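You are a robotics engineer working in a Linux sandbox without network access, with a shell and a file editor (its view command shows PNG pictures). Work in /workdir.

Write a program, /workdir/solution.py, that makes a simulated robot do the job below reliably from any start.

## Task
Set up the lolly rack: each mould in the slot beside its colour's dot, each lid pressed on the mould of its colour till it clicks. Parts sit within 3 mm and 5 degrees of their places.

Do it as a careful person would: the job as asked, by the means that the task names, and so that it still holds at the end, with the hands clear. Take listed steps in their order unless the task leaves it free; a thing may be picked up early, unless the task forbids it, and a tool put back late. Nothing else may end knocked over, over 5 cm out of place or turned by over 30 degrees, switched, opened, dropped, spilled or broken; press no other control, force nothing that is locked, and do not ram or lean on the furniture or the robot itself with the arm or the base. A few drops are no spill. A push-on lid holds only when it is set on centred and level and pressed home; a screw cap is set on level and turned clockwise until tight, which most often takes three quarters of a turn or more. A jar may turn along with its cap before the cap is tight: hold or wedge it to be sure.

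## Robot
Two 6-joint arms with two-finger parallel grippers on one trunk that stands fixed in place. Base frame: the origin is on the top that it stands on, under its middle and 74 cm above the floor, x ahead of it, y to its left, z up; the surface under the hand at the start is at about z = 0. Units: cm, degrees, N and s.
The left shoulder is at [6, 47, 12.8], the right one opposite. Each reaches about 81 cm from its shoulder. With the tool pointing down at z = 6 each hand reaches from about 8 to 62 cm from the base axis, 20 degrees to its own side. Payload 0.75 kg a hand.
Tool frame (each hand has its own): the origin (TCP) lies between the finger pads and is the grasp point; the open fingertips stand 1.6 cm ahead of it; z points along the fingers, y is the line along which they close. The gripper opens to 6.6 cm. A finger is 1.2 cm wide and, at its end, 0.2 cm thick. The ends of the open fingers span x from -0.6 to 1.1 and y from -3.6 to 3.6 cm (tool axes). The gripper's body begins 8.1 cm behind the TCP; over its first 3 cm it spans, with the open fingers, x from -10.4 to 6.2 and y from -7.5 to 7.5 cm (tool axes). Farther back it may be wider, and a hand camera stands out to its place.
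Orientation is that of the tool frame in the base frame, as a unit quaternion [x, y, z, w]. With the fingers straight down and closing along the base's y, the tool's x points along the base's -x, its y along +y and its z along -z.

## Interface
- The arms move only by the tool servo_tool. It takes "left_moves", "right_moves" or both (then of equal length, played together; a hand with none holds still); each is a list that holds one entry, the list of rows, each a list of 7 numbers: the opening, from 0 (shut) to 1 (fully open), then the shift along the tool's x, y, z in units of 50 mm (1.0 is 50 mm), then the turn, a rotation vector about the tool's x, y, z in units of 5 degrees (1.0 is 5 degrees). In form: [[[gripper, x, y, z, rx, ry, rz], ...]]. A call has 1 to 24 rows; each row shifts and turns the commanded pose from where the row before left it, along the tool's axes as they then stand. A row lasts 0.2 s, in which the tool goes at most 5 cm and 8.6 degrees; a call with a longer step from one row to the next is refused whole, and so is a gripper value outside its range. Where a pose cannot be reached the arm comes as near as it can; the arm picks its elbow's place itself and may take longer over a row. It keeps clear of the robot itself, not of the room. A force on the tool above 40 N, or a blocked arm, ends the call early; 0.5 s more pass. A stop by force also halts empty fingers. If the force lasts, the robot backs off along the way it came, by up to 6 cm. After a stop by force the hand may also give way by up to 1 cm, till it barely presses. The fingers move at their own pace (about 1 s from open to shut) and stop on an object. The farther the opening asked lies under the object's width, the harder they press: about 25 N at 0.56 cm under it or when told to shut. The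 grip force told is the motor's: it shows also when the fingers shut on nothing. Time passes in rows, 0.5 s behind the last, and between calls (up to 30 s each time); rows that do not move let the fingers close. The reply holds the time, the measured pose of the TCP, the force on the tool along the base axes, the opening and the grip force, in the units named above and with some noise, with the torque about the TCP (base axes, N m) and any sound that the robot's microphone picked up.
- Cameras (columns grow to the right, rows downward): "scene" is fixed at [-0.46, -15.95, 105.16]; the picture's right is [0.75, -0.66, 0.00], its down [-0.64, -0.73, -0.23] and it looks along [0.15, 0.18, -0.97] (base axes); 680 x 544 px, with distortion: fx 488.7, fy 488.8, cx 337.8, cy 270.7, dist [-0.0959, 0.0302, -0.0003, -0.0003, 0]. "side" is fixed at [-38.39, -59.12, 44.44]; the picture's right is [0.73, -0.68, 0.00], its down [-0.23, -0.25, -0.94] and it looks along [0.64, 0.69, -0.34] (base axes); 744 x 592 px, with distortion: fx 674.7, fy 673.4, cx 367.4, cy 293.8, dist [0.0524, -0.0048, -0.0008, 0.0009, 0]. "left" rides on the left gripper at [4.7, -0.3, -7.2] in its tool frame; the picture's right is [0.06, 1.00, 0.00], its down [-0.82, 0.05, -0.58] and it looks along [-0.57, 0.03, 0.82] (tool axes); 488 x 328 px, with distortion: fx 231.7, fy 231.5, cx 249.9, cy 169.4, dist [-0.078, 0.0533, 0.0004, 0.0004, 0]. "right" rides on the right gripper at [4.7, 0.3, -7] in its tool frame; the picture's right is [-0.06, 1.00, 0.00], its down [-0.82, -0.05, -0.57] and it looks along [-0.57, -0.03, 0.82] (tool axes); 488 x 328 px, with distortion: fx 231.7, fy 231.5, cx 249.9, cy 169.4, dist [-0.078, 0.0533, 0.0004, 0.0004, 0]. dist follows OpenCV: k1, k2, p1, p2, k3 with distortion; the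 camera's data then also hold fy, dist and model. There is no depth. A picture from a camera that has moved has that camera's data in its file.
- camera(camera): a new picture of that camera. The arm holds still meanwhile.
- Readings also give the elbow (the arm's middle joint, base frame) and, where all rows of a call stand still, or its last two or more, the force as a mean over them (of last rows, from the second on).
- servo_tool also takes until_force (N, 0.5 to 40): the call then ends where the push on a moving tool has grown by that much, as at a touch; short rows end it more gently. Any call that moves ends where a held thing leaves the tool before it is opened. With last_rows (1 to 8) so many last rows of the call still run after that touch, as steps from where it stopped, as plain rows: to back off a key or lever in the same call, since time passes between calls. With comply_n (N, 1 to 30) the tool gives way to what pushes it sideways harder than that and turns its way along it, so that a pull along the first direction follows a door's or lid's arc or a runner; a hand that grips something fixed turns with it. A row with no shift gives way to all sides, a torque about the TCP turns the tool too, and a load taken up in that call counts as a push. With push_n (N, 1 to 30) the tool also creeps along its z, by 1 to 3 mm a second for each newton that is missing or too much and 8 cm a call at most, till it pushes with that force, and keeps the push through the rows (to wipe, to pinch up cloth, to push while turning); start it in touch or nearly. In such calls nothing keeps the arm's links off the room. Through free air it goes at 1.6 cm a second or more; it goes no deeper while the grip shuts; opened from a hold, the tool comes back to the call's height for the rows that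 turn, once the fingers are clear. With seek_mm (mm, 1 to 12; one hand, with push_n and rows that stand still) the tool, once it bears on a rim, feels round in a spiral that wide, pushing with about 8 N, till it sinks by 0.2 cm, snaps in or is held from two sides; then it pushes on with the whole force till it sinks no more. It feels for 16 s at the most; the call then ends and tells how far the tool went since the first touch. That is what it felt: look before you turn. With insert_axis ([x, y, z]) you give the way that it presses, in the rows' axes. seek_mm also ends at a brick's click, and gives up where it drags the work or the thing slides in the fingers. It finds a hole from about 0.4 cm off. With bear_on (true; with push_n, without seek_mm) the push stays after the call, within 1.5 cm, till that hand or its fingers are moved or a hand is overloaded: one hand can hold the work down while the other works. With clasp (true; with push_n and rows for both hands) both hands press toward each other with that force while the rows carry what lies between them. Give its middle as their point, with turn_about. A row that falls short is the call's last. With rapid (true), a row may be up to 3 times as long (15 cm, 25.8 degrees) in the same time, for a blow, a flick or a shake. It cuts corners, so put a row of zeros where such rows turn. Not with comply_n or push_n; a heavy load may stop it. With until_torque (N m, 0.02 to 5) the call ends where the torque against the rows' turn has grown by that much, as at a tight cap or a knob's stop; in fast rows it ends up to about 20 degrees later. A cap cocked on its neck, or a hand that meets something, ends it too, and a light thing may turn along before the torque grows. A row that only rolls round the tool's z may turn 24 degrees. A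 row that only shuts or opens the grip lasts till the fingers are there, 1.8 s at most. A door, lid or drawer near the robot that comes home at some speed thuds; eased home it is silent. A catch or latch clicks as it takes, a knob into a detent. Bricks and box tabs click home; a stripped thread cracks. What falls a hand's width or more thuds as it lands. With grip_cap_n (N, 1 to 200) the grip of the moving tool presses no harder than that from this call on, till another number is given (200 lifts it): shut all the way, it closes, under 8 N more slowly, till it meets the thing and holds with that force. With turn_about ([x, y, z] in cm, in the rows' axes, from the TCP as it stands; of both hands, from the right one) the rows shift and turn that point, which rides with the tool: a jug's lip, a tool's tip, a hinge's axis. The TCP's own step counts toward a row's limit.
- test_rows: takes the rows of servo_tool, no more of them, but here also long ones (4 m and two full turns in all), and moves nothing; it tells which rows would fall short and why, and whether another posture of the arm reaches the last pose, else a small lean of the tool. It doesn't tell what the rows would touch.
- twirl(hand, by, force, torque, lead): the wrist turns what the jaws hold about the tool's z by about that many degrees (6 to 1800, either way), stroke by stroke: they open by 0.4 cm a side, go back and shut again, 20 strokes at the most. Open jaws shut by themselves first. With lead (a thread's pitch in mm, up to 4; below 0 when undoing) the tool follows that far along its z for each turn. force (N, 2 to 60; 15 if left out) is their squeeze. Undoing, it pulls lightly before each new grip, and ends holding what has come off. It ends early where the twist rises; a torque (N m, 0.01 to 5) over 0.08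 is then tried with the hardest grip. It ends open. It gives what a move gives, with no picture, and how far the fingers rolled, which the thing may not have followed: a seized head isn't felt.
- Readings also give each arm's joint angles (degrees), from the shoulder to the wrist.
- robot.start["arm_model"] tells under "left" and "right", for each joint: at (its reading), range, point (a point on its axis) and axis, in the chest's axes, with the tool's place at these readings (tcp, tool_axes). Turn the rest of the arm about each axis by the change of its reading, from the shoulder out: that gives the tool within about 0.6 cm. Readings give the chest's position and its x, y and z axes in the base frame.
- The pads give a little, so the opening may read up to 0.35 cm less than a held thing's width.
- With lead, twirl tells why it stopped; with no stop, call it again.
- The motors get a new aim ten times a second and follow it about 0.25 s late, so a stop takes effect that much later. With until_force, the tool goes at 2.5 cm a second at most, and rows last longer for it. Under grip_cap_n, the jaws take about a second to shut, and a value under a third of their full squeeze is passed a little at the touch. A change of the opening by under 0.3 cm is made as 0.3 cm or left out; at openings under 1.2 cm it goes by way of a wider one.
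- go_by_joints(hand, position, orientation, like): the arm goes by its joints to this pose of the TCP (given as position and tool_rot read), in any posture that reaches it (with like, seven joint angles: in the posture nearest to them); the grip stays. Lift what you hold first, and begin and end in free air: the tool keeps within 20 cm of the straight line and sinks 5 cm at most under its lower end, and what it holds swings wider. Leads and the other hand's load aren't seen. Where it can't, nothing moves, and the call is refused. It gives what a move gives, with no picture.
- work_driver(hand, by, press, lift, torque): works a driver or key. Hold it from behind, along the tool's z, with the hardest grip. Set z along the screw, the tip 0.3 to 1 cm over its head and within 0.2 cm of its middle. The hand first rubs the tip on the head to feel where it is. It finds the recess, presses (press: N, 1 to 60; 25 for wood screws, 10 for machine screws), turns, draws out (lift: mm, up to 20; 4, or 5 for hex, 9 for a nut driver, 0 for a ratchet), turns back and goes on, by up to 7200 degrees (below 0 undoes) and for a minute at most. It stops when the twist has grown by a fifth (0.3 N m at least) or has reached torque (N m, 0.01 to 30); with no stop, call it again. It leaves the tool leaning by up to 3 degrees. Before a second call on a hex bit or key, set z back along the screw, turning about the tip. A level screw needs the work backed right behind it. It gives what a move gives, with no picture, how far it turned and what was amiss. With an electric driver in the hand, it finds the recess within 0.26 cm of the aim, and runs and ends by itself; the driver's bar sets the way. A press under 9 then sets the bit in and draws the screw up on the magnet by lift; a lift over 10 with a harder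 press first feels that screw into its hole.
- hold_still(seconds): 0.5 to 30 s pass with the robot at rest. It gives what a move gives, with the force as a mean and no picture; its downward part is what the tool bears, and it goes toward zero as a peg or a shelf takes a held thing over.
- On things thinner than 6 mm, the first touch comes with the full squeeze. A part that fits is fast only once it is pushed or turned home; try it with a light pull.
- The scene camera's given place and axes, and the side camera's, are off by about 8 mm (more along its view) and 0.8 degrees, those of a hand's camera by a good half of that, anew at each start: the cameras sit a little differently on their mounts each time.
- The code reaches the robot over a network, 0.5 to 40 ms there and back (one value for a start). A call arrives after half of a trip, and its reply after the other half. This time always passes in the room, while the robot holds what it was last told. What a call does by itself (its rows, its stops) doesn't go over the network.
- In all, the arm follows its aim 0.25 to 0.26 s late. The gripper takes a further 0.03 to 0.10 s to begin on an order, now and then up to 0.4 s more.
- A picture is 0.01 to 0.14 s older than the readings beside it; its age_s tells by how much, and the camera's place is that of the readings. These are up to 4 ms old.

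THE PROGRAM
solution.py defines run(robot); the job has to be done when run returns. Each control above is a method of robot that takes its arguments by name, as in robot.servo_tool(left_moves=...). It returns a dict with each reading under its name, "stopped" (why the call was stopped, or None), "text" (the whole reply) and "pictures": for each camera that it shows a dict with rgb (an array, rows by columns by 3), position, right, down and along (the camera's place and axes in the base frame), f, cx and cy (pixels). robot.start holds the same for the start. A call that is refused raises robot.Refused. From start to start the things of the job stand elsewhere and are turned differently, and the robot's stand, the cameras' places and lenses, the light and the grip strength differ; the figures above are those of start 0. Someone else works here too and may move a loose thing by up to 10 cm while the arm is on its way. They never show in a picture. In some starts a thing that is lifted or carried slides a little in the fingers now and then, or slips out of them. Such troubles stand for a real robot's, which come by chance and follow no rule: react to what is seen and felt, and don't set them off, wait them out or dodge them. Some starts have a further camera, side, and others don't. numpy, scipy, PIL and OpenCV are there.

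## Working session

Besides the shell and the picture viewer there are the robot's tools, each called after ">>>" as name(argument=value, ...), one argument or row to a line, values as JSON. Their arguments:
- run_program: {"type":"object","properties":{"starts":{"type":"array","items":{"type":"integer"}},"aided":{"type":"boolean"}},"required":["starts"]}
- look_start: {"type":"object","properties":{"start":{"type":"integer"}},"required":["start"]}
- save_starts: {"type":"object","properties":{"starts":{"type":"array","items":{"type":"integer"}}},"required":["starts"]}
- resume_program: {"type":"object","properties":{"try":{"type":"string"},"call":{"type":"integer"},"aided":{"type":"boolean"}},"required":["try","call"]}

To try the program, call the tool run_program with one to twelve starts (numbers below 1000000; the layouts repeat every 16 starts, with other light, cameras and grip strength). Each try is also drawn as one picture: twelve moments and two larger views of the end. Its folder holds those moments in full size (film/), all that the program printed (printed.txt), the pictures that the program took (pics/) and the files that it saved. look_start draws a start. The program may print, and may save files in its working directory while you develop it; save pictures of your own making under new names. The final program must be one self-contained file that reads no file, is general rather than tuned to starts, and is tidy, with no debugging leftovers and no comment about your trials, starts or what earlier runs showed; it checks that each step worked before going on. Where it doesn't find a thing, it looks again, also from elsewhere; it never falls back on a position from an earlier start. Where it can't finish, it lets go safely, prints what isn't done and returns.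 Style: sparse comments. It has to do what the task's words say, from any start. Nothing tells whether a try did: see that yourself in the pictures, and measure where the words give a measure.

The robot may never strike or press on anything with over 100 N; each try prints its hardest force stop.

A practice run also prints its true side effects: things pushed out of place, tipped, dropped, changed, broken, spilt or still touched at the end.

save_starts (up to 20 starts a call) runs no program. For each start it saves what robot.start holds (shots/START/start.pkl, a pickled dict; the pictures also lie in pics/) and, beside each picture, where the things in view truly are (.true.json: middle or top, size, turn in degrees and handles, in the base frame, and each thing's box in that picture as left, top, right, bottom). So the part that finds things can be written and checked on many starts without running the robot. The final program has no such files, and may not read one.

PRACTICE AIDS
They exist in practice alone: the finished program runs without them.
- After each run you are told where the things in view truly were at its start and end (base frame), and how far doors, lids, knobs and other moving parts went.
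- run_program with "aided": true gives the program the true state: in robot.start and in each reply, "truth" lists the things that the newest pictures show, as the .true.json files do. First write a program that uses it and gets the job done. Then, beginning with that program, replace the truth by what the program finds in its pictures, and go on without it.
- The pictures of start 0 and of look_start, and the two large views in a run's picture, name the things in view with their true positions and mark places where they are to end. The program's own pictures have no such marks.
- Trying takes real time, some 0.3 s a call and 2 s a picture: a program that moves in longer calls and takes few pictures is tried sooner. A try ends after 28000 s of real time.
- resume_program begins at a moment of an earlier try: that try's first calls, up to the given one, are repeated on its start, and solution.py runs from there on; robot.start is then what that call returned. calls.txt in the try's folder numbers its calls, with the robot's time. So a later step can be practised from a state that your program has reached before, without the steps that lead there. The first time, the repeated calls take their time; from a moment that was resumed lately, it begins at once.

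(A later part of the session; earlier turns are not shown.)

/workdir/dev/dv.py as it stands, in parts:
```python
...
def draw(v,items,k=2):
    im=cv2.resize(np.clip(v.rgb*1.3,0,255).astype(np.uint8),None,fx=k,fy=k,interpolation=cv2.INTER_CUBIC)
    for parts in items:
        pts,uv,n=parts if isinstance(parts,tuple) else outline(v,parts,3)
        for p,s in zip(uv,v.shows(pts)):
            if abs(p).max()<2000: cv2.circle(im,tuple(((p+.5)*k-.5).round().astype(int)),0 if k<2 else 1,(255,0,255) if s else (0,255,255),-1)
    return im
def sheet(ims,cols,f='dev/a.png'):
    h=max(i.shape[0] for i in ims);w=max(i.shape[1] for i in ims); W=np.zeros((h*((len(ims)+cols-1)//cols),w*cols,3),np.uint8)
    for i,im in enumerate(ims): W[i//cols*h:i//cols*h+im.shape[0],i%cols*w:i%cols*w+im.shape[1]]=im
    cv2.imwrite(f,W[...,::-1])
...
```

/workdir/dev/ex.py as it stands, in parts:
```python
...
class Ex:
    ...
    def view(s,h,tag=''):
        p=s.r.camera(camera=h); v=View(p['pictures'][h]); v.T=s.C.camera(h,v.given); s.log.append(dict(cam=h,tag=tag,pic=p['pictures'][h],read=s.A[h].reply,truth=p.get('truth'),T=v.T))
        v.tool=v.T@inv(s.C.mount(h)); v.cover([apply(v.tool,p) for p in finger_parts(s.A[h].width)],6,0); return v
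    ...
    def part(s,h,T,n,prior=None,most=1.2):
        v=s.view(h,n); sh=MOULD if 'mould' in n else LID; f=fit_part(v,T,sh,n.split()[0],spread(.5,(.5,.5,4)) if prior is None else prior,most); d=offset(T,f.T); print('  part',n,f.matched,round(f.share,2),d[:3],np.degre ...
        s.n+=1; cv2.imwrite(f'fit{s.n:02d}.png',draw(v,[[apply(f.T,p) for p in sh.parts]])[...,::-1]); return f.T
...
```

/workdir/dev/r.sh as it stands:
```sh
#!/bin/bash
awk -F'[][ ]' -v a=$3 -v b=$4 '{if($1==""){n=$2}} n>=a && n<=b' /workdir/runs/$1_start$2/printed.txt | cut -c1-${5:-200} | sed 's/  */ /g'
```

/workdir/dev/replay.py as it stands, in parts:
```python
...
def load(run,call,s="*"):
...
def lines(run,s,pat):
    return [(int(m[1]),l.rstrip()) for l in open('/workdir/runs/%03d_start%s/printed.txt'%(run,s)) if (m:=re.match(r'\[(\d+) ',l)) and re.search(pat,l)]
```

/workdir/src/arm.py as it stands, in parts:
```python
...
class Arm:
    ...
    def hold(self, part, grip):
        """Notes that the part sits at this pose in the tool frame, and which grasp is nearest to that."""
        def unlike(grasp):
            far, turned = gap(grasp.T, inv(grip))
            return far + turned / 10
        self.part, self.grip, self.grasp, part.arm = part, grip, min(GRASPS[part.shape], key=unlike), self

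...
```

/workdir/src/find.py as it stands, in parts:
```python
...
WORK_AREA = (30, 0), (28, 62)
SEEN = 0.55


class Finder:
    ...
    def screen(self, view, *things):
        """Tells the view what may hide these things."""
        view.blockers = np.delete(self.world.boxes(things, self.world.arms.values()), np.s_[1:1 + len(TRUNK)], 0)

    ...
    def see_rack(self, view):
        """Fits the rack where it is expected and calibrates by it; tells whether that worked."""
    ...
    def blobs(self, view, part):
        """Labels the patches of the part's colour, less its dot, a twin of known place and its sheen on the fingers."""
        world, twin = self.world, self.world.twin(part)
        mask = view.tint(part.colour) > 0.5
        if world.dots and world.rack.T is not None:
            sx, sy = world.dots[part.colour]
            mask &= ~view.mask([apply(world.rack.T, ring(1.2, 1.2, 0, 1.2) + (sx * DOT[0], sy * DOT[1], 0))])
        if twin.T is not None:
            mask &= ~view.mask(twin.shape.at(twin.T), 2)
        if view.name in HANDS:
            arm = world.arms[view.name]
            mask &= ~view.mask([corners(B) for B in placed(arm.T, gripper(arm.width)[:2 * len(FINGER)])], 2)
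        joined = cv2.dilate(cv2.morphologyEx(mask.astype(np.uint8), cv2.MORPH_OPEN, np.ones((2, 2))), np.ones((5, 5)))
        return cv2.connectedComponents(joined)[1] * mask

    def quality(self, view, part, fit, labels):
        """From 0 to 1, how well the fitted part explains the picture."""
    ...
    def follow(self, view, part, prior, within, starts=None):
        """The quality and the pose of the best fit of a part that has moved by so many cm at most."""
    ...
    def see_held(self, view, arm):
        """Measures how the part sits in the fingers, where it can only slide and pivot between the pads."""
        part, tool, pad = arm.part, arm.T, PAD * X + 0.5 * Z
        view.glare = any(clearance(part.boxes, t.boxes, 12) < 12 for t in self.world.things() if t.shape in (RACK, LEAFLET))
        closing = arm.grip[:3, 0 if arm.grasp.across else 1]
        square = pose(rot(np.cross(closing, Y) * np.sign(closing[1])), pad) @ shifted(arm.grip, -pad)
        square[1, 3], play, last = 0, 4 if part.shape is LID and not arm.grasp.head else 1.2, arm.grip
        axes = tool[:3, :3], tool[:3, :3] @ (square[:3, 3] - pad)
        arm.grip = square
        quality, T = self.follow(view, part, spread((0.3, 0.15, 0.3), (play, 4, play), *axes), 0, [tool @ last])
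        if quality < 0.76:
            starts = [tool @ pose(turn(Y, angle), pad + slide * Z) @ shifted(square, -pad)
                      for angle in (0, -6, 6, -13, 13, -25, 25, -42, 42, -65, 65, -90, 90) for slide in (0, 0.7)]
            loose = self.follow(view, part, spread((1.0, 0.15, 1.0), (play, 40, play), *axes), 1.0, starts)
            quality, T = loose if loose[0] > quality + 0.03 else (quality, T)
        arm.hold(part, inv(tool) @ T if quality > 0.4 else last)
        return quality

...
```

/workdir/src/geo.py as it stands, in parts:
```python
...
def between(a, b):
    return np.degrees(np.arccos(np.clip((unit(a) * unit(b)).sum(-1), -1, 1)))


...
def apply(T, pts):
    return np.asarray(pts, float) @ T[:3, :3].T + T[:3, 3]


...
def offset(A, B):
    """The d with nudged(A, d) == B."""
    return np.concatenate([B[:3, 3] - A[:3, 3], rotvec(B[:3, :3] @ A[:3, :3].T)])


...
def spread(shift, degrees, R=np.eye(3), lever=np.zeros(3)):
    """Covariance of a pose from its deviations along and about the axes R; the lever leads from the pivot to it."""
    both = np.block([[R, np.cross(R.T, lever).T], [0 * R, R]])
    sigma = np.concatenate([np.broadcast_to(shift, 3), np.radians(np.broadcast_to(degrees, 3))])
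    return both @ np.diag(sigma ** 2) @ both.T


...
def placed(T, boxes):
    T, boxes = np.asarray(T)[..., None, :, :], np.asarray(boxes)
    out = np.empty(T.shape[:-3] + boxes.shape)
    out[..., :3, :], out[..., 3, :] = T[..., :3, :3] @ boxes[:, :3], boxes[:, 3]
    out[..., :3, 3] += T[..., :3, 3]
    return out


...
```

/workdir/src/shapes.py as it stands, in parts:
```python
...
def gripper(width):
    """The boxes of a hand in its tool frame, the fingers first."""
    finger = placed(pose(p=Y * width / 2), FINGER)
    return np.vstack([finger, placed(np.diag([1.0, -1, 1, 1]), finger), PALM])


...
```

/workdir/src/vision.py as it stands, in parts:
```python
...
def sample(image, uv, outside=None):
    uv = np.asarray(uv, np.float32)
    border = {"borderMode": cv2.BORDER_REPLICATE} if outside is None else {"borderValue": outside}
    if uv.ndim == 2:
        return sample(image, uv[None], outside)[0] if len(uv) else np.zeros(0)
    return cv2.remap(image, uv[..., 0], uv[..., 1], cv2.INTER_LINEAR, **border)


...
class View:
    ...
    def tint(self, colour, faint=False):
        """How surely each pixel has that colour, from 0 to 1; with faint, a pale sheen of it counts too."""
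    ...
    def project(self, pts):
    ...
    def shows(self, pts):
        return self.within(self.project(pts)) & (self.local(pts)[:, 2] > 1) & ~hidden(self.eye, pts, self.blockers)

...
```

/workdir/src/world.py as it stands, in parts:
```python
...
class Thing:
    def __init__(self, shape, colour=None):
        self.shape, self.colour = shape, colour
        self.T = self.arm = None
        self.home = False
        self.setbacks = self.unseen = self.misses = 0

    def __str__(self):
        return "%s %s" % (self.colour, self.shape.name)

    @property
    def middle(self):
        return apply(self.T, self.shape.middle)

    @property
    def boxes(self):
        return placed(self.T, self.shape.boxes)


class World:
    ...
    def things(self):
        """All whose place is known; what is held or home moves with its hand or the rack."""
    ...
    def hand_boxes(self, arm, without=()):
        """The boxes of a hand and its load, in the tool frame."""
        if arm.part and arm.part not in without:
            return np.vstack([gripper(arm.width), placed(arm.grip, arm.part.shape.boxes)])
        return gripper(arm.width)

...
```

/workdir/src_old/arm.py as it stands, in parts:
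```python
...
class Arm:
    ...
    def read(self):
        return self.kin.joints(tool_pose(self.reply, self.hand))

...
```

View /workdir/dev/a.png

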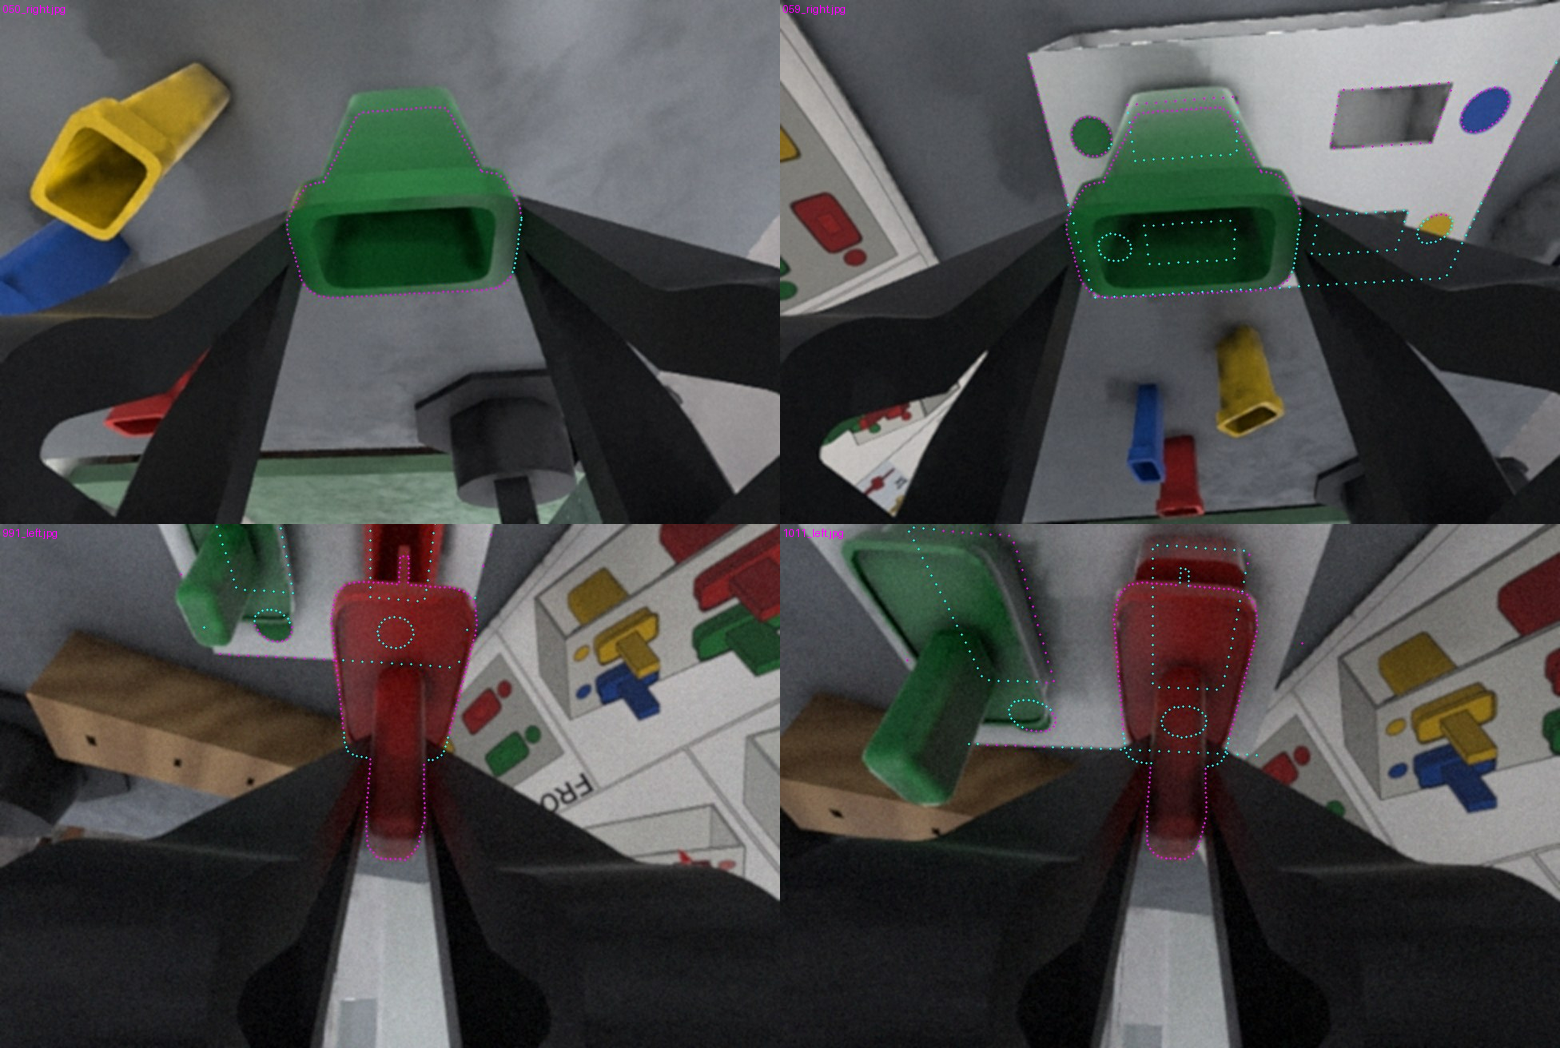

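```bash
cd /workdir; python3 - <<'E'
import re
def sub(f,a,b,n=1):
    s=open(f).read(); assert s.count(a)>=1,(f,a); open(f,'w').write(s.replace(a,b) if n==0 else s.replace(a,b,n))
# finger gap
sub('src/arm.py','''    @property
    def force(self):''','''    @property
    def fingers(self):
        """The hand's boxes; pads that give make the opening read less than it is."""
        return gripper(max(self.width, self.grasp.width - 0.1) if self.part else self.width)

    @property
    def force(self):''')
sub('src/world.py','''np.vstack([gripper(arm.width), placed(arm.grip, arm.part.shape.boxes)])
        return gripper(arm.width)''','''np.vstack([arm.fingers, placed(arm.grip, arm.part.shape.boxes)])
        return arm.fingers''')
sub('src/find.py','gripper(arm.width)[:2 * len(FINGER)]','arm.fingers[:2 * len(FINGER)]')
sub('src/find.py','''        quality, T = self.follow(view, part, spread((0.3, 0.15, 0.3), (play, 4, play), *axes), 0, [tool @ last])
        if quality < 0.76:''','''        quality, T = self.follow(view, part, spread((0.3, 0.15, 0.3), (play, 4, play), *axes), 0, [tool @ last])
        margin = 0.03
        if view.glare and (part.shape is LID or arm.grasp.across):  # the far end, which shows a pivot, is hard to see here
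            firm = self.follow(view, part, spread((0.1, 0.15, 0.1), (play, 0.1, play), *axes), 0, [tool @ last])
            (quality, T), margin = firm if firm[0] > quality - FM else (quality, T), FM2
        if quality < 0.76:''')
sub('src/find.py','loose[0] > quality + 0.03','loose[0] > quality + margin')
sub('src/find.py','SEEN = 0.55','SEEN = 0.55\nFM, FM2 = 0.08, 0.1')
E
cat > dev/ih13.py <<'E'
from replay import *
import find
find.FM,find.FM2=float(sys.argv[1]),float(sys.argv[2])
for s in map(int,sys.argv[3:]):
    grip=None;key=None; out=[]
    for c,l in lines('15'and 15,s,r' held | shut '):
        if ' shut ' in l: grip=None; continue
        if s==5 and 440<c<890 or s==14 and c>530: continue
        J,W,v=load(15,c,s); a=W.arms[v.name]
        if 'mould' in l and not a.grasp.across: continue
        if grip is not None and key==(a.hand,str(a.part)): a.hold(a.part,grip)
        key=(a.hand,str(a.part))
        if 'rack' in ''.join(x for k,x in lines(15,s,r'^\[%d .*rack'%c)): J.finder.see_rack(v)
        g0=a.grip; q=J.finder.see_held(v,a); grip=a.grip
        m=re.search(r'tilt (\d+)',l)
        if not a.grasp.head or not m: continue
        T=a.T@a.grip
        out.append((c,str(a.part),'x' if a.grasp.across else 'y',a.grasp.pitch,round(q,2),int(v.glare),round(between(T[:3,2],Z)),int(m[1]),np.round(offset(g0,grip)[2],2),round(np.degrees(offset(g0,grip)[4]),1)))
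    e=np.array([abs(o[6]-o[7]) for o in out if o[7]<20])
    print(s,len(e),'mean err %.2f'%e.mean(),'max',e.max(), 'n>3',(e>3).sum())
    if os.environ.get('V'):
        for o in out: print(*o)
E
(python3 dev/ih13.py -1 0.03 1 5 6 8 10 14 > /tmp/a.txt &  python3 dev/ih13.py 0.08 0.1 1 5 6 8 10 14 > /tmp/b.txt; wait); paste /tmp/a.txt /tmp/b.txt
```

```text
1 20 mean err 1.75 max 4 n>3 1	1 20 mean err 1.45 max 5 n>3 2
5 47 mean err 2.94 max 6 n>3 19	5 47 mean err 2.26 max 5 n>3 16
6 13 mean err 2.31 max 7 n>3 3	6 13 mean err 2.31 max 6 n>3 1
8 41 mean err 1.46 max 6 n>3 7	8 41 mean err 1.88 max 5 n>3 8
10 20 mean err 1.90 max 7 n>3 3	10 20 mean err 1.20 max 3 n>3 0
14 25 mean err 2.00 max 8 n>3 8	14 25 mean err 1.16 max 8 n>3 2
```

```bash
cd /workdir; (V=1 python3 dev/ih13.py 0.08 0.1 8 > /tmp/a.txt &  V=1 python3 dev/ih13.py 0.08 0.1 5 14 > /tmp/b.txt; wait); paste /tmp/b.txt /tmp/a.txt | column -t -s$'\t'
```

```text
bash: column: command not found
```

```bash
cd /workdir; paste /tmp/b.txt /tmp/a.txt
```

```text
5 47 mean err 2.26 max 5 n>3 16	8 41 mean err 1.88 max 5 n>3 8
273 blue lid y 7 0.88 1 43 43 0.01 -0.0	50 green mould x 0 0.87 1 4 0 0.33 -4.4
276 blue lid y 7 0.83 1 2 1 0.02 0.0	52 green mould x 0 0.96 1 0 5 0.0 -0.0
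280 blue lid y 7 0.76 1 1 1 -0.05 0.0	59 green mould x 0 0.95 1 0 4 0.0 -0.0
283 blue lid y 7 0.77 1 0 1 0.01 0.0	67 green mould x 0 0.95 1 0 5 0.01 -0.0
326 green lid y 28 0.8 1 64 63 0.02 -0.0	71 green mould x 7 0.93 1 3 7 -0.03 3.0
330 green lid y 28 0.7 1 9 8 0.02 -0.0	73 green mould x 7 0.93 1 0 4 -0.0 0.0
338 green lid y 28 0.73 1 8 7 -0.02 -0.0	77 green mould x 7 0.93 1 3 6 -0.08 4.7
342 green lid y 28 0.73 1 4 3 -0.0 -0.0	81 green mould x 7 0.91 1 0 3 0.0 0.0
347 green lid y 28 0.71 1 3 2 0.03 -0.0	89 green mould x 14 0.85 1 4 6 -0.03 4.4
404 yellow lid y 7 0.8 1 76 75 -0.0 -0.0	247 blue mould x 0 0.81 0 1 0 0.13 0.8
408 yellow lid y 7 0.74 1 3 2 0.01 -0.0	249 blue mould x 0 0.74 1 1 0 0.04 -0.0
411 yellow lid y 7 0.8 1 2 1 0.02 0.0	308 blue lid y 0 0.89 0 3 3 -0.13 -2.2
415 yellow lid y 7 0.76 1 1 0 -0.05 0.0	310 blue lid y 0 0.87 1 0 1 0.02 0.0
423 yellow lid y 7 0.73 1 1 1 0.03 -0.0	314 blue lid y 0 0.85 1 1 1 -0.01 0.0
431 yellow lid y 7 0.7 1 1 1 -0.01 0.0	317 blue lid y 0 0.85 1 1 1 0.0 0.0
985 red lid y 28 0.83 1 85 84 0.09 -0.0	347 yellow lid y 0 0.83 0 10 9 -0.16 -2.8
988 red lid y 28 0.69 1 3 2 0.02 -0.0	349 yellow lid y 0 0.82 1 0 2 0.02 0.0
991 red lid y 28 0.72 1 5 4 -0.02 -0.0	351 yellow lid y 0 0.9 1 0 1 0.01 0.0
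995 red lid y 28 0.69 1 4 4 0.04 -0.0	355 yellow lid y 0 0.81 1 1 1 -0.02 -0.0
1003 red lid y 28 0.7 1 6 5 -0.0 -0.0	388 yellow lid y 0 0.85 1 2 0 0.04 -0.0
1011 red lid y 28 0.72 1 5 5 0.01 -0.0	390 yellow lid y 0 0.83 1 4 2 -0.01 -0.0
1019 red lid y 28 0.72 1 6 6 -0.01 -0.0	392 yellow lid y 0 0.83 1 3 1 0.01 -0.0
1027 red lid y 21 0.81 1 1 6 0.05 -6.6	396 yellow lid y 0 0.76 1 2 0 -0.01 -0.0
1034 red lid y 21 0.81 1 1 6 -0.03 0.0	412 yellow lid y 0 0.82 1 4 0 0.06 -0.0
1041 red lid y 21 0.78 1 2 4 -0.0 0.0	416 yellow lid y 0 0.75 1 4 1 -0.03 -0.0
1045 red lid y 21 0.76 1 1 4 0.06 0.0	432 yellow lid y 0 0.8 1 4 0 0.06 -0.0
1054 red lid y 21 0.81 1 2 4 0.0 0.0	436 yellow lid y -7 0.77 1 0 1 -0.21 -5.3
1062 red lid y 21 0.8 1 1 5 0.0 0.0	457 yellow lid y -7 0.81 1 1 0 0.09 -0.0
1077 red lid y 21 0.78 1 1 6 -0.05 0.0	459 yellow lid y -7 0.82 1 2 1 -0.05 -0.0
1085 red lid y 21 0.78 1 1 6 0.01 0.0	463 yellow lid y -7 0.77 1 2 1 -0.01 -0.0
1089 red lid y 21 0.78 1 2 4 0.02 0.0	478 yellow lid y -7 0.83 1 3 0 0.06 -0.0
1097 red lid y 21 0.78 1 1 5 -0.0 0.0	482 yellow lid y -7 0.73 1 3 1 0.08 -0.0
1105 red lid y 21 0.78 1 2 5 0.02 0.0	490 yellow lid y -7 0.72 1 4 1 -0.0 -0.0
1113 red lid y 21 0.81 1 1 5 -0.01 0.0	498 yellow lid y -7 0.8 1 1 2 -0.26 -3.6
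1121 red lid y 21 0.76 1 1 5 0.0 0.0	514 yellow lid y -7 0.87 1 0 0 0.04 -0.0
1132 red lid y 21 0.82 1 1 5 -0.03 0.0	518 yellow lid y -7 0.79 1 1 1 0.05 -0.0
1136 red lid y 21 0.81 1 1 5 0.02 0.0	837 red lid x 28 0.61 1 84 83 0.54 -0.0
1144 red lid y 21 0.79 1 1 5 -0.01 0.0	841 red lid x 28 0.52 1 5 4 0.52 -0.0
1152 red lid y 21 0.79 1 1 5 0.01 0.0	849 red lid x 36 0.73 1 15 14 -1.24 9.9
1167 red lid y 21 0.84 1 1 6 -0.04 0.0	852 red lid x 36 0.69 1 0 1 -0.01 0.0
1175 red lid y 21 0.71 1 1 6 -0.04 0.0	856 red lid x 36 0.63 1 1 1 -0.08 0.0
1179 red lid y 21 0.77 1 2 4 0.06 0.0	864 red lid x 36 0.61 1 1 2 -0.02 -0.0
1187 red lid y 21 0.78 1 2 4 -0.02 0.0	
1194 red lid y 21 0.79 1 2 4 -0.03 0.0	
1203 red lid y 21 0.78 1 3 4 0.0 0.0	
1207 red lid y 21 0.76 1 1 5 0.03 0.0	
1215 red lid y 21 0.76 1 2 5 -0.0 0.0	
1226 red lid y 21 0.78 1 1 5 -0.03 0.0	
1235 red lid y 21 0.7 1 3 4 -0.01 0.0	
1239 red lid y 21 0.77 1 3 3 0.04 0.0	
1247 red lid y 21 0.8 1 3 4 0.02 0.0	
14 25 mean err 1.16 max 8 n>3 2	
50 blue mould x 0 0.9 0 1 0 0.08 0.2	
52 blue mould x 0 0.75 1 1 1 0.12 -0.0	
109 green mould x 0 0.86 0 1 1 0.04 -0.1	
111 green mould x 0 0.87 1 0 1 -0.06 -0.0	
162 yellow mould x 7 0.82 1 0 0 0.13 -0.0	
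164 yellow mould x 7 0.86 1 1 4 0.11 -3.3	
236 red mould x 0 0.79 1 0 0 -0.03 -0.0	
238 red mould x -7 0.86 1 1 6 0.31 -5.2	
293 blue lid y 0 0.86 0 1 1 -0.07 -0.8	
295 blue lid y 0 0.84 1 0 0 -0.01 0.0	
299 blue lid y 0 0.81 1 0 0 -0.0 -0.0	
327 green lid x 105 0.67 0 108 102 0.75 5.5	
330 green lid x 105 0.65 1 129 124 0.04 0.0	
370 green lid y -7 0.82 0 59 60 0.03 0.1	
373 green lid y -7 0.87 1 0 1 0.05 -0.0	
375 green lid y -7 0.85 1 1 1 -0.04 -0.0	
379 green lid y -7 0.82 1 2 1 -0.0 -0.0	
383 green lid y -7 0.82 1 2 1 0.0 -0.0	
432 yellow lid x 28 0.69 1 82 84 1.17 -2.6	
436 yellow lid x 28 0.62 1 1 2 0.02 -0.0	
445 yellow lid x 28 0.67 1 3 4 -0.87 0.0	
447 yellow lid x 21 0.76 1 8 0 -0.24 -6.7	
453 yellow lid x 28 0.73 0 16 16 -0.01 7.9	
483 yellow lid x 28 0.71 0 21 20 0.01 -0.8	
486 yellow lid x 28 0.79 1 0 1 0.06 -0.0	
492 yellow lid x 28 0.79 1 1 2 0.03 -0.0	
496 yellow lid x 28 0.66 1 1 2 0.02 0.0	
504 yellow lid x 28 0.66 1 4 5 -0.0 -0.0	
512 yellow lid x 28 0.65 1 5 6 0.02 0.0	
520 yellow lid x 28 0.64 1 5 6 -0.05 0.0	
```

```bash
cd /workdir; cat > dev/ih14.py <<'E'
from replay import *
import find
ims=[]
for s,c in ((14,432),(8,837),(6,365)):
    c=[k for k,l in lines(15,s,' held ') if k>=c][0]
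    J,W,v=load(15,c,s); a=W.arms[v.name]; p=a.part; F=J.finder; W.things()
    F.screen(v,p); v.glare=True
    T0=a.T@a.grip
    for T in (T0,):
        lab=F.blobs(v,p)
        f=Fit([v],p.shape,p.colour,T,spread(0.02,0.05),(3,2))
        print(s,c,a.width,'q',F.quality(v,p,f,lab),'share',f.share,f.matched, 'cov',sample(v.tint(p.colour,True),v.project(apply(T,p.shape.points)[v.shows(apply(T,p.shape.points))])).mean())
        ims.append(draw(v,[p.shape.at(T)])[100:656,250:750])
    print(F.see_held(v,a),offset(inv(a.T)@T0,a.grip))
    ims.append(draw(v,[p.shape.at(a.T@a.grip)])[100:656,250:750])
sheet(ims[::2]+ims[1::2],3)
E
python3 dev/ih14.py
```

```text
14 432 1.65 q 0.5725983343138682 share 0.32786885245901637 60 cov 0.99951416
0.6895145999931228 [-0.25  0.05  1.17 -0.   -0.05  0.  ]
8 837 1.65 q 0.5498414147691576 share 0.3023255813953488 52 cov 0.9992833
0.6116358825002818 [-0.07 -0.05  0.54  0.   -0.    0.01]
6 369 1.67 q 0.464789370978841 share 0.3358208955223881 45 cov 0.8874669
0.6260568779900418 [-0.13  0.64  0.26 -0.07 -0.05 -0.02]
```

View /workdir/dev/a.png

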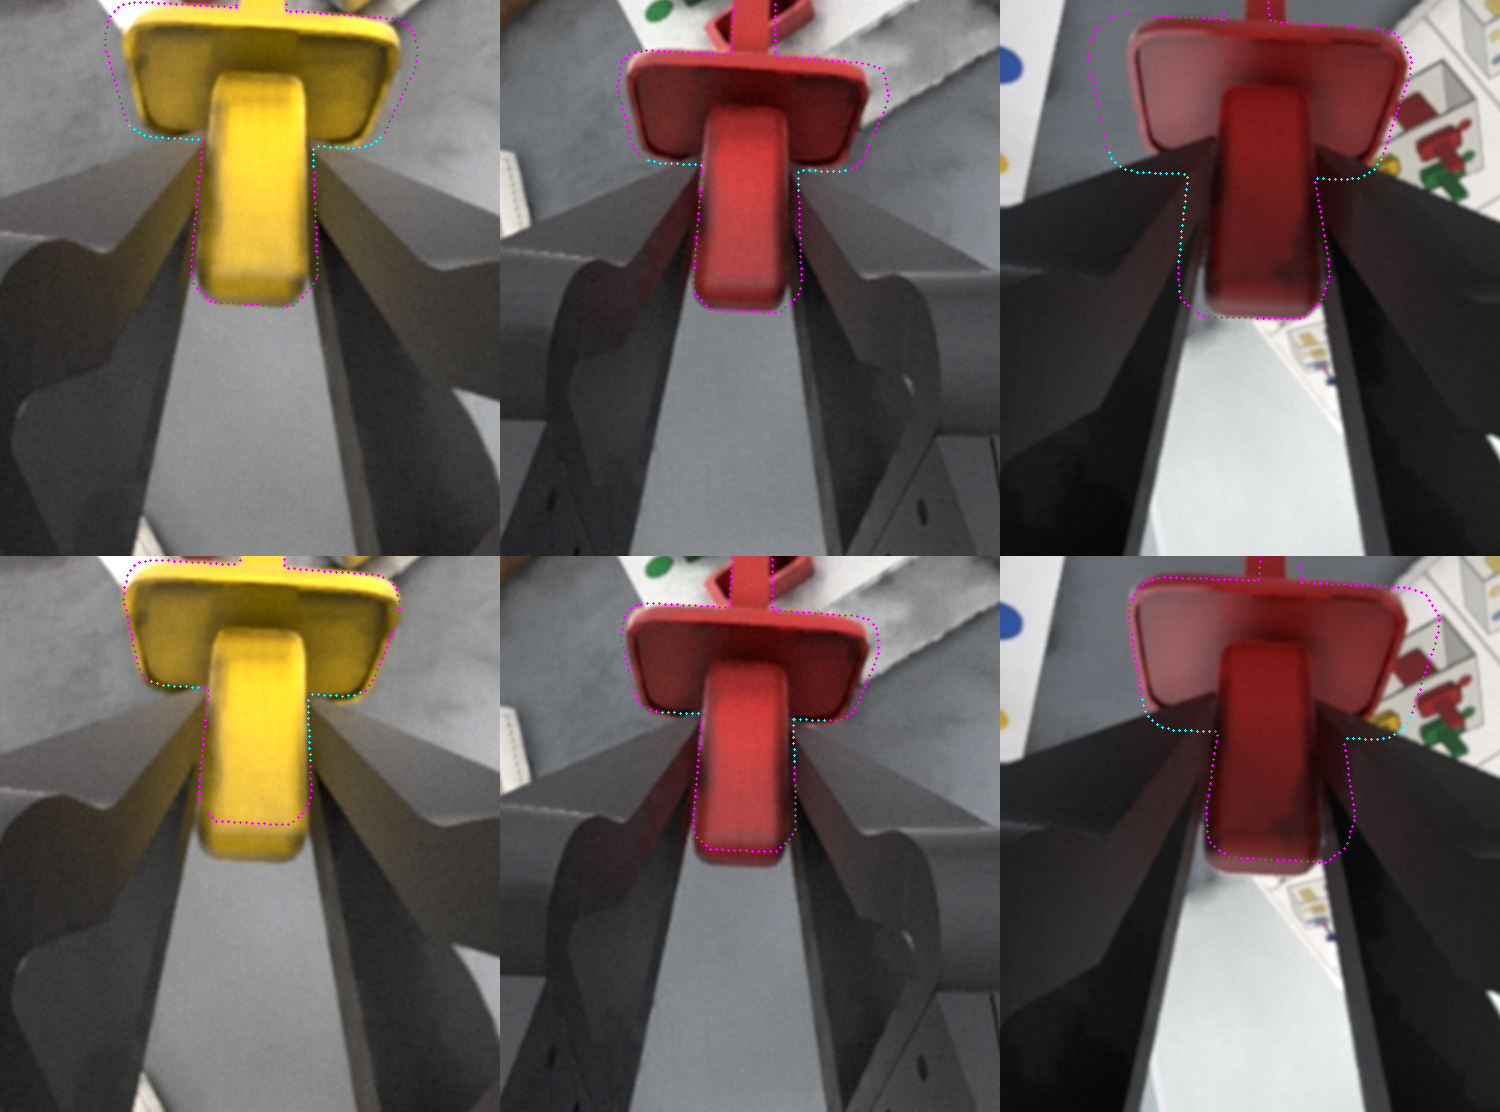

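```bash
cd /workdir; dev/r.sh 015 14 405 456 | cut -c1-220 | grep -v settle; echo; dev/r.sh 015 8 818 852 | cut -c1-220| grep -v settle; echo;  dev/r.sh 015 6 348 370 | cut -c1-220| grep -v settle; grep -h "held.*lid.*Hx" runs/015*/printed.txt | awk '{print $9}' | sort | uniq -c
```

```text
[406 647s] see yellow lid q 0.89 [ 0.03 0.06 -0.02 0.22 -0.18 0.1 ] 
[409 650s] see yellow lid q 0.90 [-0.05 -0. -0.02 0.36 0.14 -0. ] 
[412 653s] see yellow lid q 0.93 [-0.02 0.04 -0.02 0.14 -0.11 0.1 ] 
[413 654s] shut 0.99
[415 657s] held yellow lid q 0.82 w 0.99 change [-0.01 0.01 0.05 -0.58 -0.37 0.04] vs Tx105 [ 0.15 0.02 0.03 -0.63 -0.71 -0. ] true [19.2, -29.3, 12.8] yaw -133.0 tilt 103
[415 657s] plan yellow lid hand over L Hx28 > fit
[418 664s] held yellow lid q 0.78 w 0.99 change [ 0.02 0.02 0. -0.32 0.37 -0.24] vs Tx105 [ 0.17 0.03 0.03 -0.95 -0.34 -0.23] true [32.5, 3.5, 17.5] yaw 147.0 tilt 84
[421 669s] see yellow lid q 0.85 [ 0.03 -0.05 0.2 -1.28 0.25 -0.42] 
[425 674s] see yellow lid q 0.84 [-0.01 -0.02 -0.05 0.69 -1.03 0.34] 
[428 677s] see yellow lid q 0.83 [-0.02 0.03 -0.01 -0.59 0.66 -0.2 ] 
[429 679s] shut 1.88
[432 682s] held yellow lid q 0.72 w 1.65 change [-0.25 0.04 1.15 -0.22 -3.06 0.19] vs Hx28 [-0.26 0.17 1.15 -0.5 -2.19 0.09] true [32.5, 3.5, 17.6] yaw 147.0 tilt 84
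[433 688s] plan yellow lid fit
[436 694s] rack left True share 0.87 n 82 moved [-0.05 0.15 -0.05 0.25 0.13 0.07]
[436 694s] held yellow lid q 0.63 w 1.65 change [-0.04 0.01 0.07 -0.13 -1.6 -0.21] vs Hx21 [-0.02 0.18 1.09 -0.63 3.21 -0.16] true [20.2, -11.8, 17.4] yaw 3.0 tilt 2
[437 697s] down z 18.9 F [-1.3 2.3 -2.3] off [ 0.12 0.02 -0.25 0.53 0.16 0. ]
[438 699s] down z 18.0 F [ 0.7 -2.6 3.3] off [ 0.13 0.05 0.53 -0.71 -0.3 -0.03]
Setback with the yellow lid: its stick does not go in.
[442 707s] rack scene True share 0.99 n 196 moved [-0.01 0.09 0.03 -0.01 -0.04 0.04]
[442 707s] survey yl:24,52/24 rl:38,-37/102 
[442 707s] plan yellow lid fit
[445 714s] rack left True share 0.81 n 80 moved [-0.01 0.06 -0.03 0.16 0.25 -0.07]
[445 714s] held yellow lid q 0.76 w 1.88 change [ 0.23 -0.06 -1.15 0.18 3.74 -0.11] vs Hx28 [-0.08 0.12 0.07 -0.47 -0.05 -0.22] true [19.9, -11.8, 17.2] yaw 2.0 tilt 4
[447 717s] rack left True share 0.85 n 61 moved [-0. -0.05 0.05 0.1 0.24 0.09]
[447 717s] held yellow lid q 0.76 w 1.88 change [-0.12 -0.01 -0.01 -1.42 -8.44 0.37] vs Hx21 [ 0.09 0.11 -0.07 -1.87 -1.49 0.01] true [20.2, -12.3, 16.0] yaw 2.0 tilt 0
Setback with the yellow lid: the left arm cannot go straight there.
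[451 725s] rack scene True share 1.00 n 195 moved [ 0.01 -0. 0.02 -0.01 -0.02 -0.01]
[451 725s] survey yl:23,52/19 rl:38,-37/102 
[451 725s] plan yellow lid hand over R Tx-60 > hand over L Hx28 > fit
[453 731s] held yellow lid q 0.73 w 1.88 change [ 0.12 0.01 -0.01 1.53 7.93 -0.24] vs Hx28 [-0.08 0.12 0.05 -0.35 -0.55 -0.1 ] true [32.3, 6.0, 16.7] yaw 32.0 tilt 16
[456 737s] see yellow lid q 0.79 [-0.25 0.39 -0.25 0.77 0.62 0.22] 

[819 1326s] see red lid q 0.94 [ 0.01 -0.02 0.02 -0.4 -0.37 -0.1 ] 
[820 1327s] shut 0.89
[822 1330s] held red lid q 0.77 w 0.89 change [-0.1 0.07 -0.11 -5.03 -1.43 1.49] vs Tx105 [-0.24 0.09 -0.22 -5.41 -1.88 1.52] true [39.0, -28.9, 12.8] yaw 25.0 tilt 101
[822 1330s] plan red lid hand over L Hx28 > fit
[824 1335s] held red lid q 0.78 w 0.89 change [-0.02 0. 0.01 1.47 -0.09 -0.31] vs Tx105 [-0.25 0.09 -0.21 -3.95 -1.97 1.18] true [32.8, 2.7, 17.3] yaw 147.0 tilt 83
[827 1340s] see red lid q 0.82 [-0.29 -0.3 0.09 -0.55 -0.35 -0.4 ] 
[829 1342s] see red lid q 0.82 [ 0.01 0.03 0.03 0.02 0.99 -0.12] 
[833 1346s] see red lid q 0.81 [ 0. 0.01 0.03 -0.38 -0.2 0.4 ] 
[834 1348s] shut 1.89
[837 1351s] held red lid q 0.64 w 1.65 change [-0.3 -0.1 1.1 -0.22 -4.56 0.23] vs Hx21 [-0.01 0.02 0.97 -0.05 2.4 0.03] true [32.8, 2.6, 17.4] yaw 147.0 tilt 83
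[838 1357s] plan red lid fit
[841 1364s] rack left True share 0.90 n 115 moved [ 0.04 -0.11 0.05 -0.05 0.18 0.16]
[841 1364s] held red lid q 0.54 w 1.65 change [-0.06 0. 0.2 0.24 -0.48 -0.15] vs Hx21 [-0.07 0.03 1.18 0.2 1.91 -0.12] true [28.7, -7.4, 17.5] yaw -5.0 tilt 4
[842 1367s] down z 18.9 F [-1.8 4.3 -2.5] off [ 0.01 0.08 -0.32 0.31 -0.17 -0.07]
[843 1368s] down z 18.0 F [ 1.8 -3.5 7.4] off [-0.01 0.06 0.45 -0.42 -0.21 0.02]
[844 1371s] !!MOVED red mould [28.7, -8.5, 5.0] at 843 -> [28.6, -8.9, 5.2] -5.0 9
[844 1371s] down z 14.8 F [-0.9 -0.4 13.3] off [-0.21 -0.41 3.41 -4.12 -1.28 -0.03]
Setback with the red lid: its stick does not go in.
[845 1373s] !!MOVED red mould [28.6, -8.9, 5.2] at 844 -> [28.7, -8.4, 5.0] -5.0 0
[847 1378s] rack scene True share 1.00 n 168 moved [-0.02 0.04 0.02 -0. -0.04 -0.11]
[847 1378s] survey gm:28,-15/9 ym:36,28/90 gl:55,-42/103 yl:41,28/115 rl:24,52/22 
[847 1378s] plan red lid fit
[849 1386s] rack left True share 0.79 n 107 moved [ 0.04 -0.04 0.02 -0.01 0.13 0.07]
[849 1386s] held red lid q 0.75 w 1.89 change [ 0.59 -0.06 -1.5 -0.26 15.33 -0.47] vs Hx36 [-0.08 -0.03 0. -0.15 2.24 -0.61] true [28.8, -7.1, 17.9] yaw -5.0 tilt 14
[852 1391s] rack left True share 0.85 n 76 moved [-0.03 0.01 0.01 -0.25 -0.14 0.14]
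[852 1391s] held red lid q 0.69 w 1.89 change [ 0. 0.01 -0.01 0.07 0.2 0.07] vs Hx36 [-0.08 -0.02 -0. -0.08 2.45 -0.54] true [28.8, -8.3, 15.9] yaw -5.0 tilt 1

[348 608s] held red lid q 0.85 w 0.82 change [ 0.04 -0.02 -0.03 -0.91 -0.52 -1.23] vs Tx-120 [ 0.03 -0.15 -0.04 -1.62 -1.06 -1.24] true [30.0, -35.8, 12.9] yaw -100.0 tilt 103
[348 608s] plan red lid hand over L Hx21 > fit
[352 620s] held red lid q 0.81 w 0.82 change [-0.01 -0.01 0.04 0.33 -0.5 0.05] vs Tx-120 [ 0.02 -0.16 -0.01 -1.28 -1.56 -1.2 ] true [32.3, 3.7, 17.4] yaw 149.0 tilt 85
[355 625s] see red lid q 0.91 [ 0.2 -0.03 0.15 -0.32 2.13 -0.99] 
[358 628s] see red lid q 0.87 [-0. -0.06 0.02 -0.41 -0.16 0.07] 
[360 630s] see red lid q 0.81 [-0.01 -0.03 0.01 -0.22 -0.13 0.38] 
[361 631s] shut 1.89
[364 634s] held red lid q 0.64 w 1.67 change [ 0.02 -0.33 -0.27 1.2 -6.43 -0.16] vs Hx14 [ 0.38 -0.36 -0.36 1.61 0.38 -0.27] true [32.4, 3.7, 17.5] yaw 148.0 tilt 85
[366 645s] plan red lid hand over R Tx-60 > hand over L Hx21 > fit
[369 651s] held red lid q 0.65 w 1.67 change [-0.13 0.62 0.3 -6.36 -2.25 -1.7 ] vs Hx14 [ 0.25 0.26 -0.06 -4.73 -1.91 -1.96] true [32.1, 6.3, 16.8] yaw 35.0 tilt 19
     10 1.65
      9 1.67
     17 1.69
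     12 1.87
     11 1.88
     12 1.89
```

```bash
cd /workdir; cat > dev/w1.py <<'E'
from replay import *
for s in (1,5,6,8,10,14):
    out=[]
    for c,l in lines(15,s,r' held .*vs Hx'):
        st=pickle.load(open('/workdir/runs/015_start%d/st/%03d.pkl'%(s,c),'rb')); h=[h for h in HANDS if st['grips'][h] is not None][0]
        out.append('%d:%s %.2f/%.0f'%(c,'m' if 'mould' in l else 'l',st['reply'][h+'_grip_width'],st['reply'][h+'_grip_force']))
    print(s,' '.join(out))
st=pickle.load(open('/workdir/runs/015_start14/st/432.pkl','rb')); print(st['reply']['text'])
E
python3 dev/w1.py; ls runs/015_start14/film | head -20
```

```text
1 120:m 5.07/31 122:m 5.07/30 362:l 1.67/32 366:l 1.67/32 369:l 1.67/32 379:l 1.87/32 382:l 1.87/32 390:l 1.87/32 394:l 1.87/32 398:l 1.87/32
5 
6 294:l 1.67/32 298:l 1.67/33 307:l 1.89/33 309:l 1.89/33 313:l 1.89/33 321:l 1.89/33 364:l 1.67/33 369:l 1.67/33 389:l 1.67/33 422:l 1.65/33 425:l 1.65/33 457:l 1.65/33 460:l 1.67/33 464:l 1.89/33 472:l 1.89/33 480:l 1.89/33 488:l 1.89/33
8 50:m 5.05/32 52:m 5.05/32 59:m 5.05/32 67:m 5.05/32 71:m 5.05/33 73:m 5.05/32 77:m 5.05/32 81:m 5.05/32 89:m 5.05/32 247:m 5.05/32 249:m 5.05/33 837:l 1.65/34 841:l 1.65/33 849:l 1.89/33 852:l 1.89/33 856:l 1.89/33 864:l 1.89/33
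10 181:l 1.69/30 183:l 1.69/30 188:l 1.69/30 222:l 1.69/30 225:l 1.69/30 229:l 1.69/30 233:l 1.69/30 268:l 1.69/30 271:l 1.69/30 279:l 1.69/30 283:l 1.87/30 291:l 1.87/30 429:l 1.69/30 431:l 1.69/30 433:l 1.87/30 437:l 1.87/30 445:l 1.87/30 498:l 1.69/30 500:l 1.69/30 547:l 1.69/30 550:l 1.69/30 552:l 1.69/30 556:l 1.87/30 561:l 1.87/30
14 50:m 5.09/29 52:m 5.09/29 109:m 5.09/29 111:m 5.09/28 162:m 5.09/28 164:m 5.09/28 236:m 5.07/29 238:m 5.07/29 327:l 1.65/29 330:l 1.65/29 432:l 1.65/29 436:l 1.65/29 445:l 1.88/28 447:l 1.88/29 453:l 1.88/29 483:l 1.88/29 486:l 1.88/29 492:l 1.88/30 496:l 1.88/29 504:l 1.88/29 512:l 1.88/28 520:l 1.88/30 549:l 1.88/29 616:l 1.65/29
clock: 681.7
left_position: [34.29, 6.68, 17.54]
left_tool_rot: [-0.347, 0.807, -0.347, -0.329]
left_ft_force: [-0.8, 0.4, 0.3]
left_wrist_torque: [0.01, -0.01, 0.0]
left_grip_width: 1.65
left_grip_force: 28.8
left_joint angles: [35.8, 16.6, 0.0, 95.8, 62.9, 65.5, 54.9]
left_elbow: [17.61, 38.62, 39.82]
right_position: [27.87, -0.67, 23.34]
right_tool_rot: [-0.445, 0.869, -0.041, 0.214]
right_ft_force: [-0.2, 3.8, 2.1]
right_wrist_torque: [-0.12, 0.02, -0.07]
right_grip_width: 2.49
right_grip_force: 0.1
right_joint angles: [72.7, 20.7, 0.0, 64.2, -21.0, 81.2, 19.1]
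right_elbow: [10.8, -31.59, 38.8]
right joints allow a turn about the tool's z of: [150.0, -190.0]
chest position: [0.0, 0.01, 12.8]
chest axes: [[1.0, 0.0, 0.0], [0.0, 1.0, 0.0], [0.0, 0.0, 1.0]]
00_0s.png
01_84s.png
02_187s.png
03_343s.png
04_620s.png
05_764s.png
06_898s.png
07_1065s.png
08_1385s.png
09_1524s.png
10_1603s.png
11_1695s.png
```

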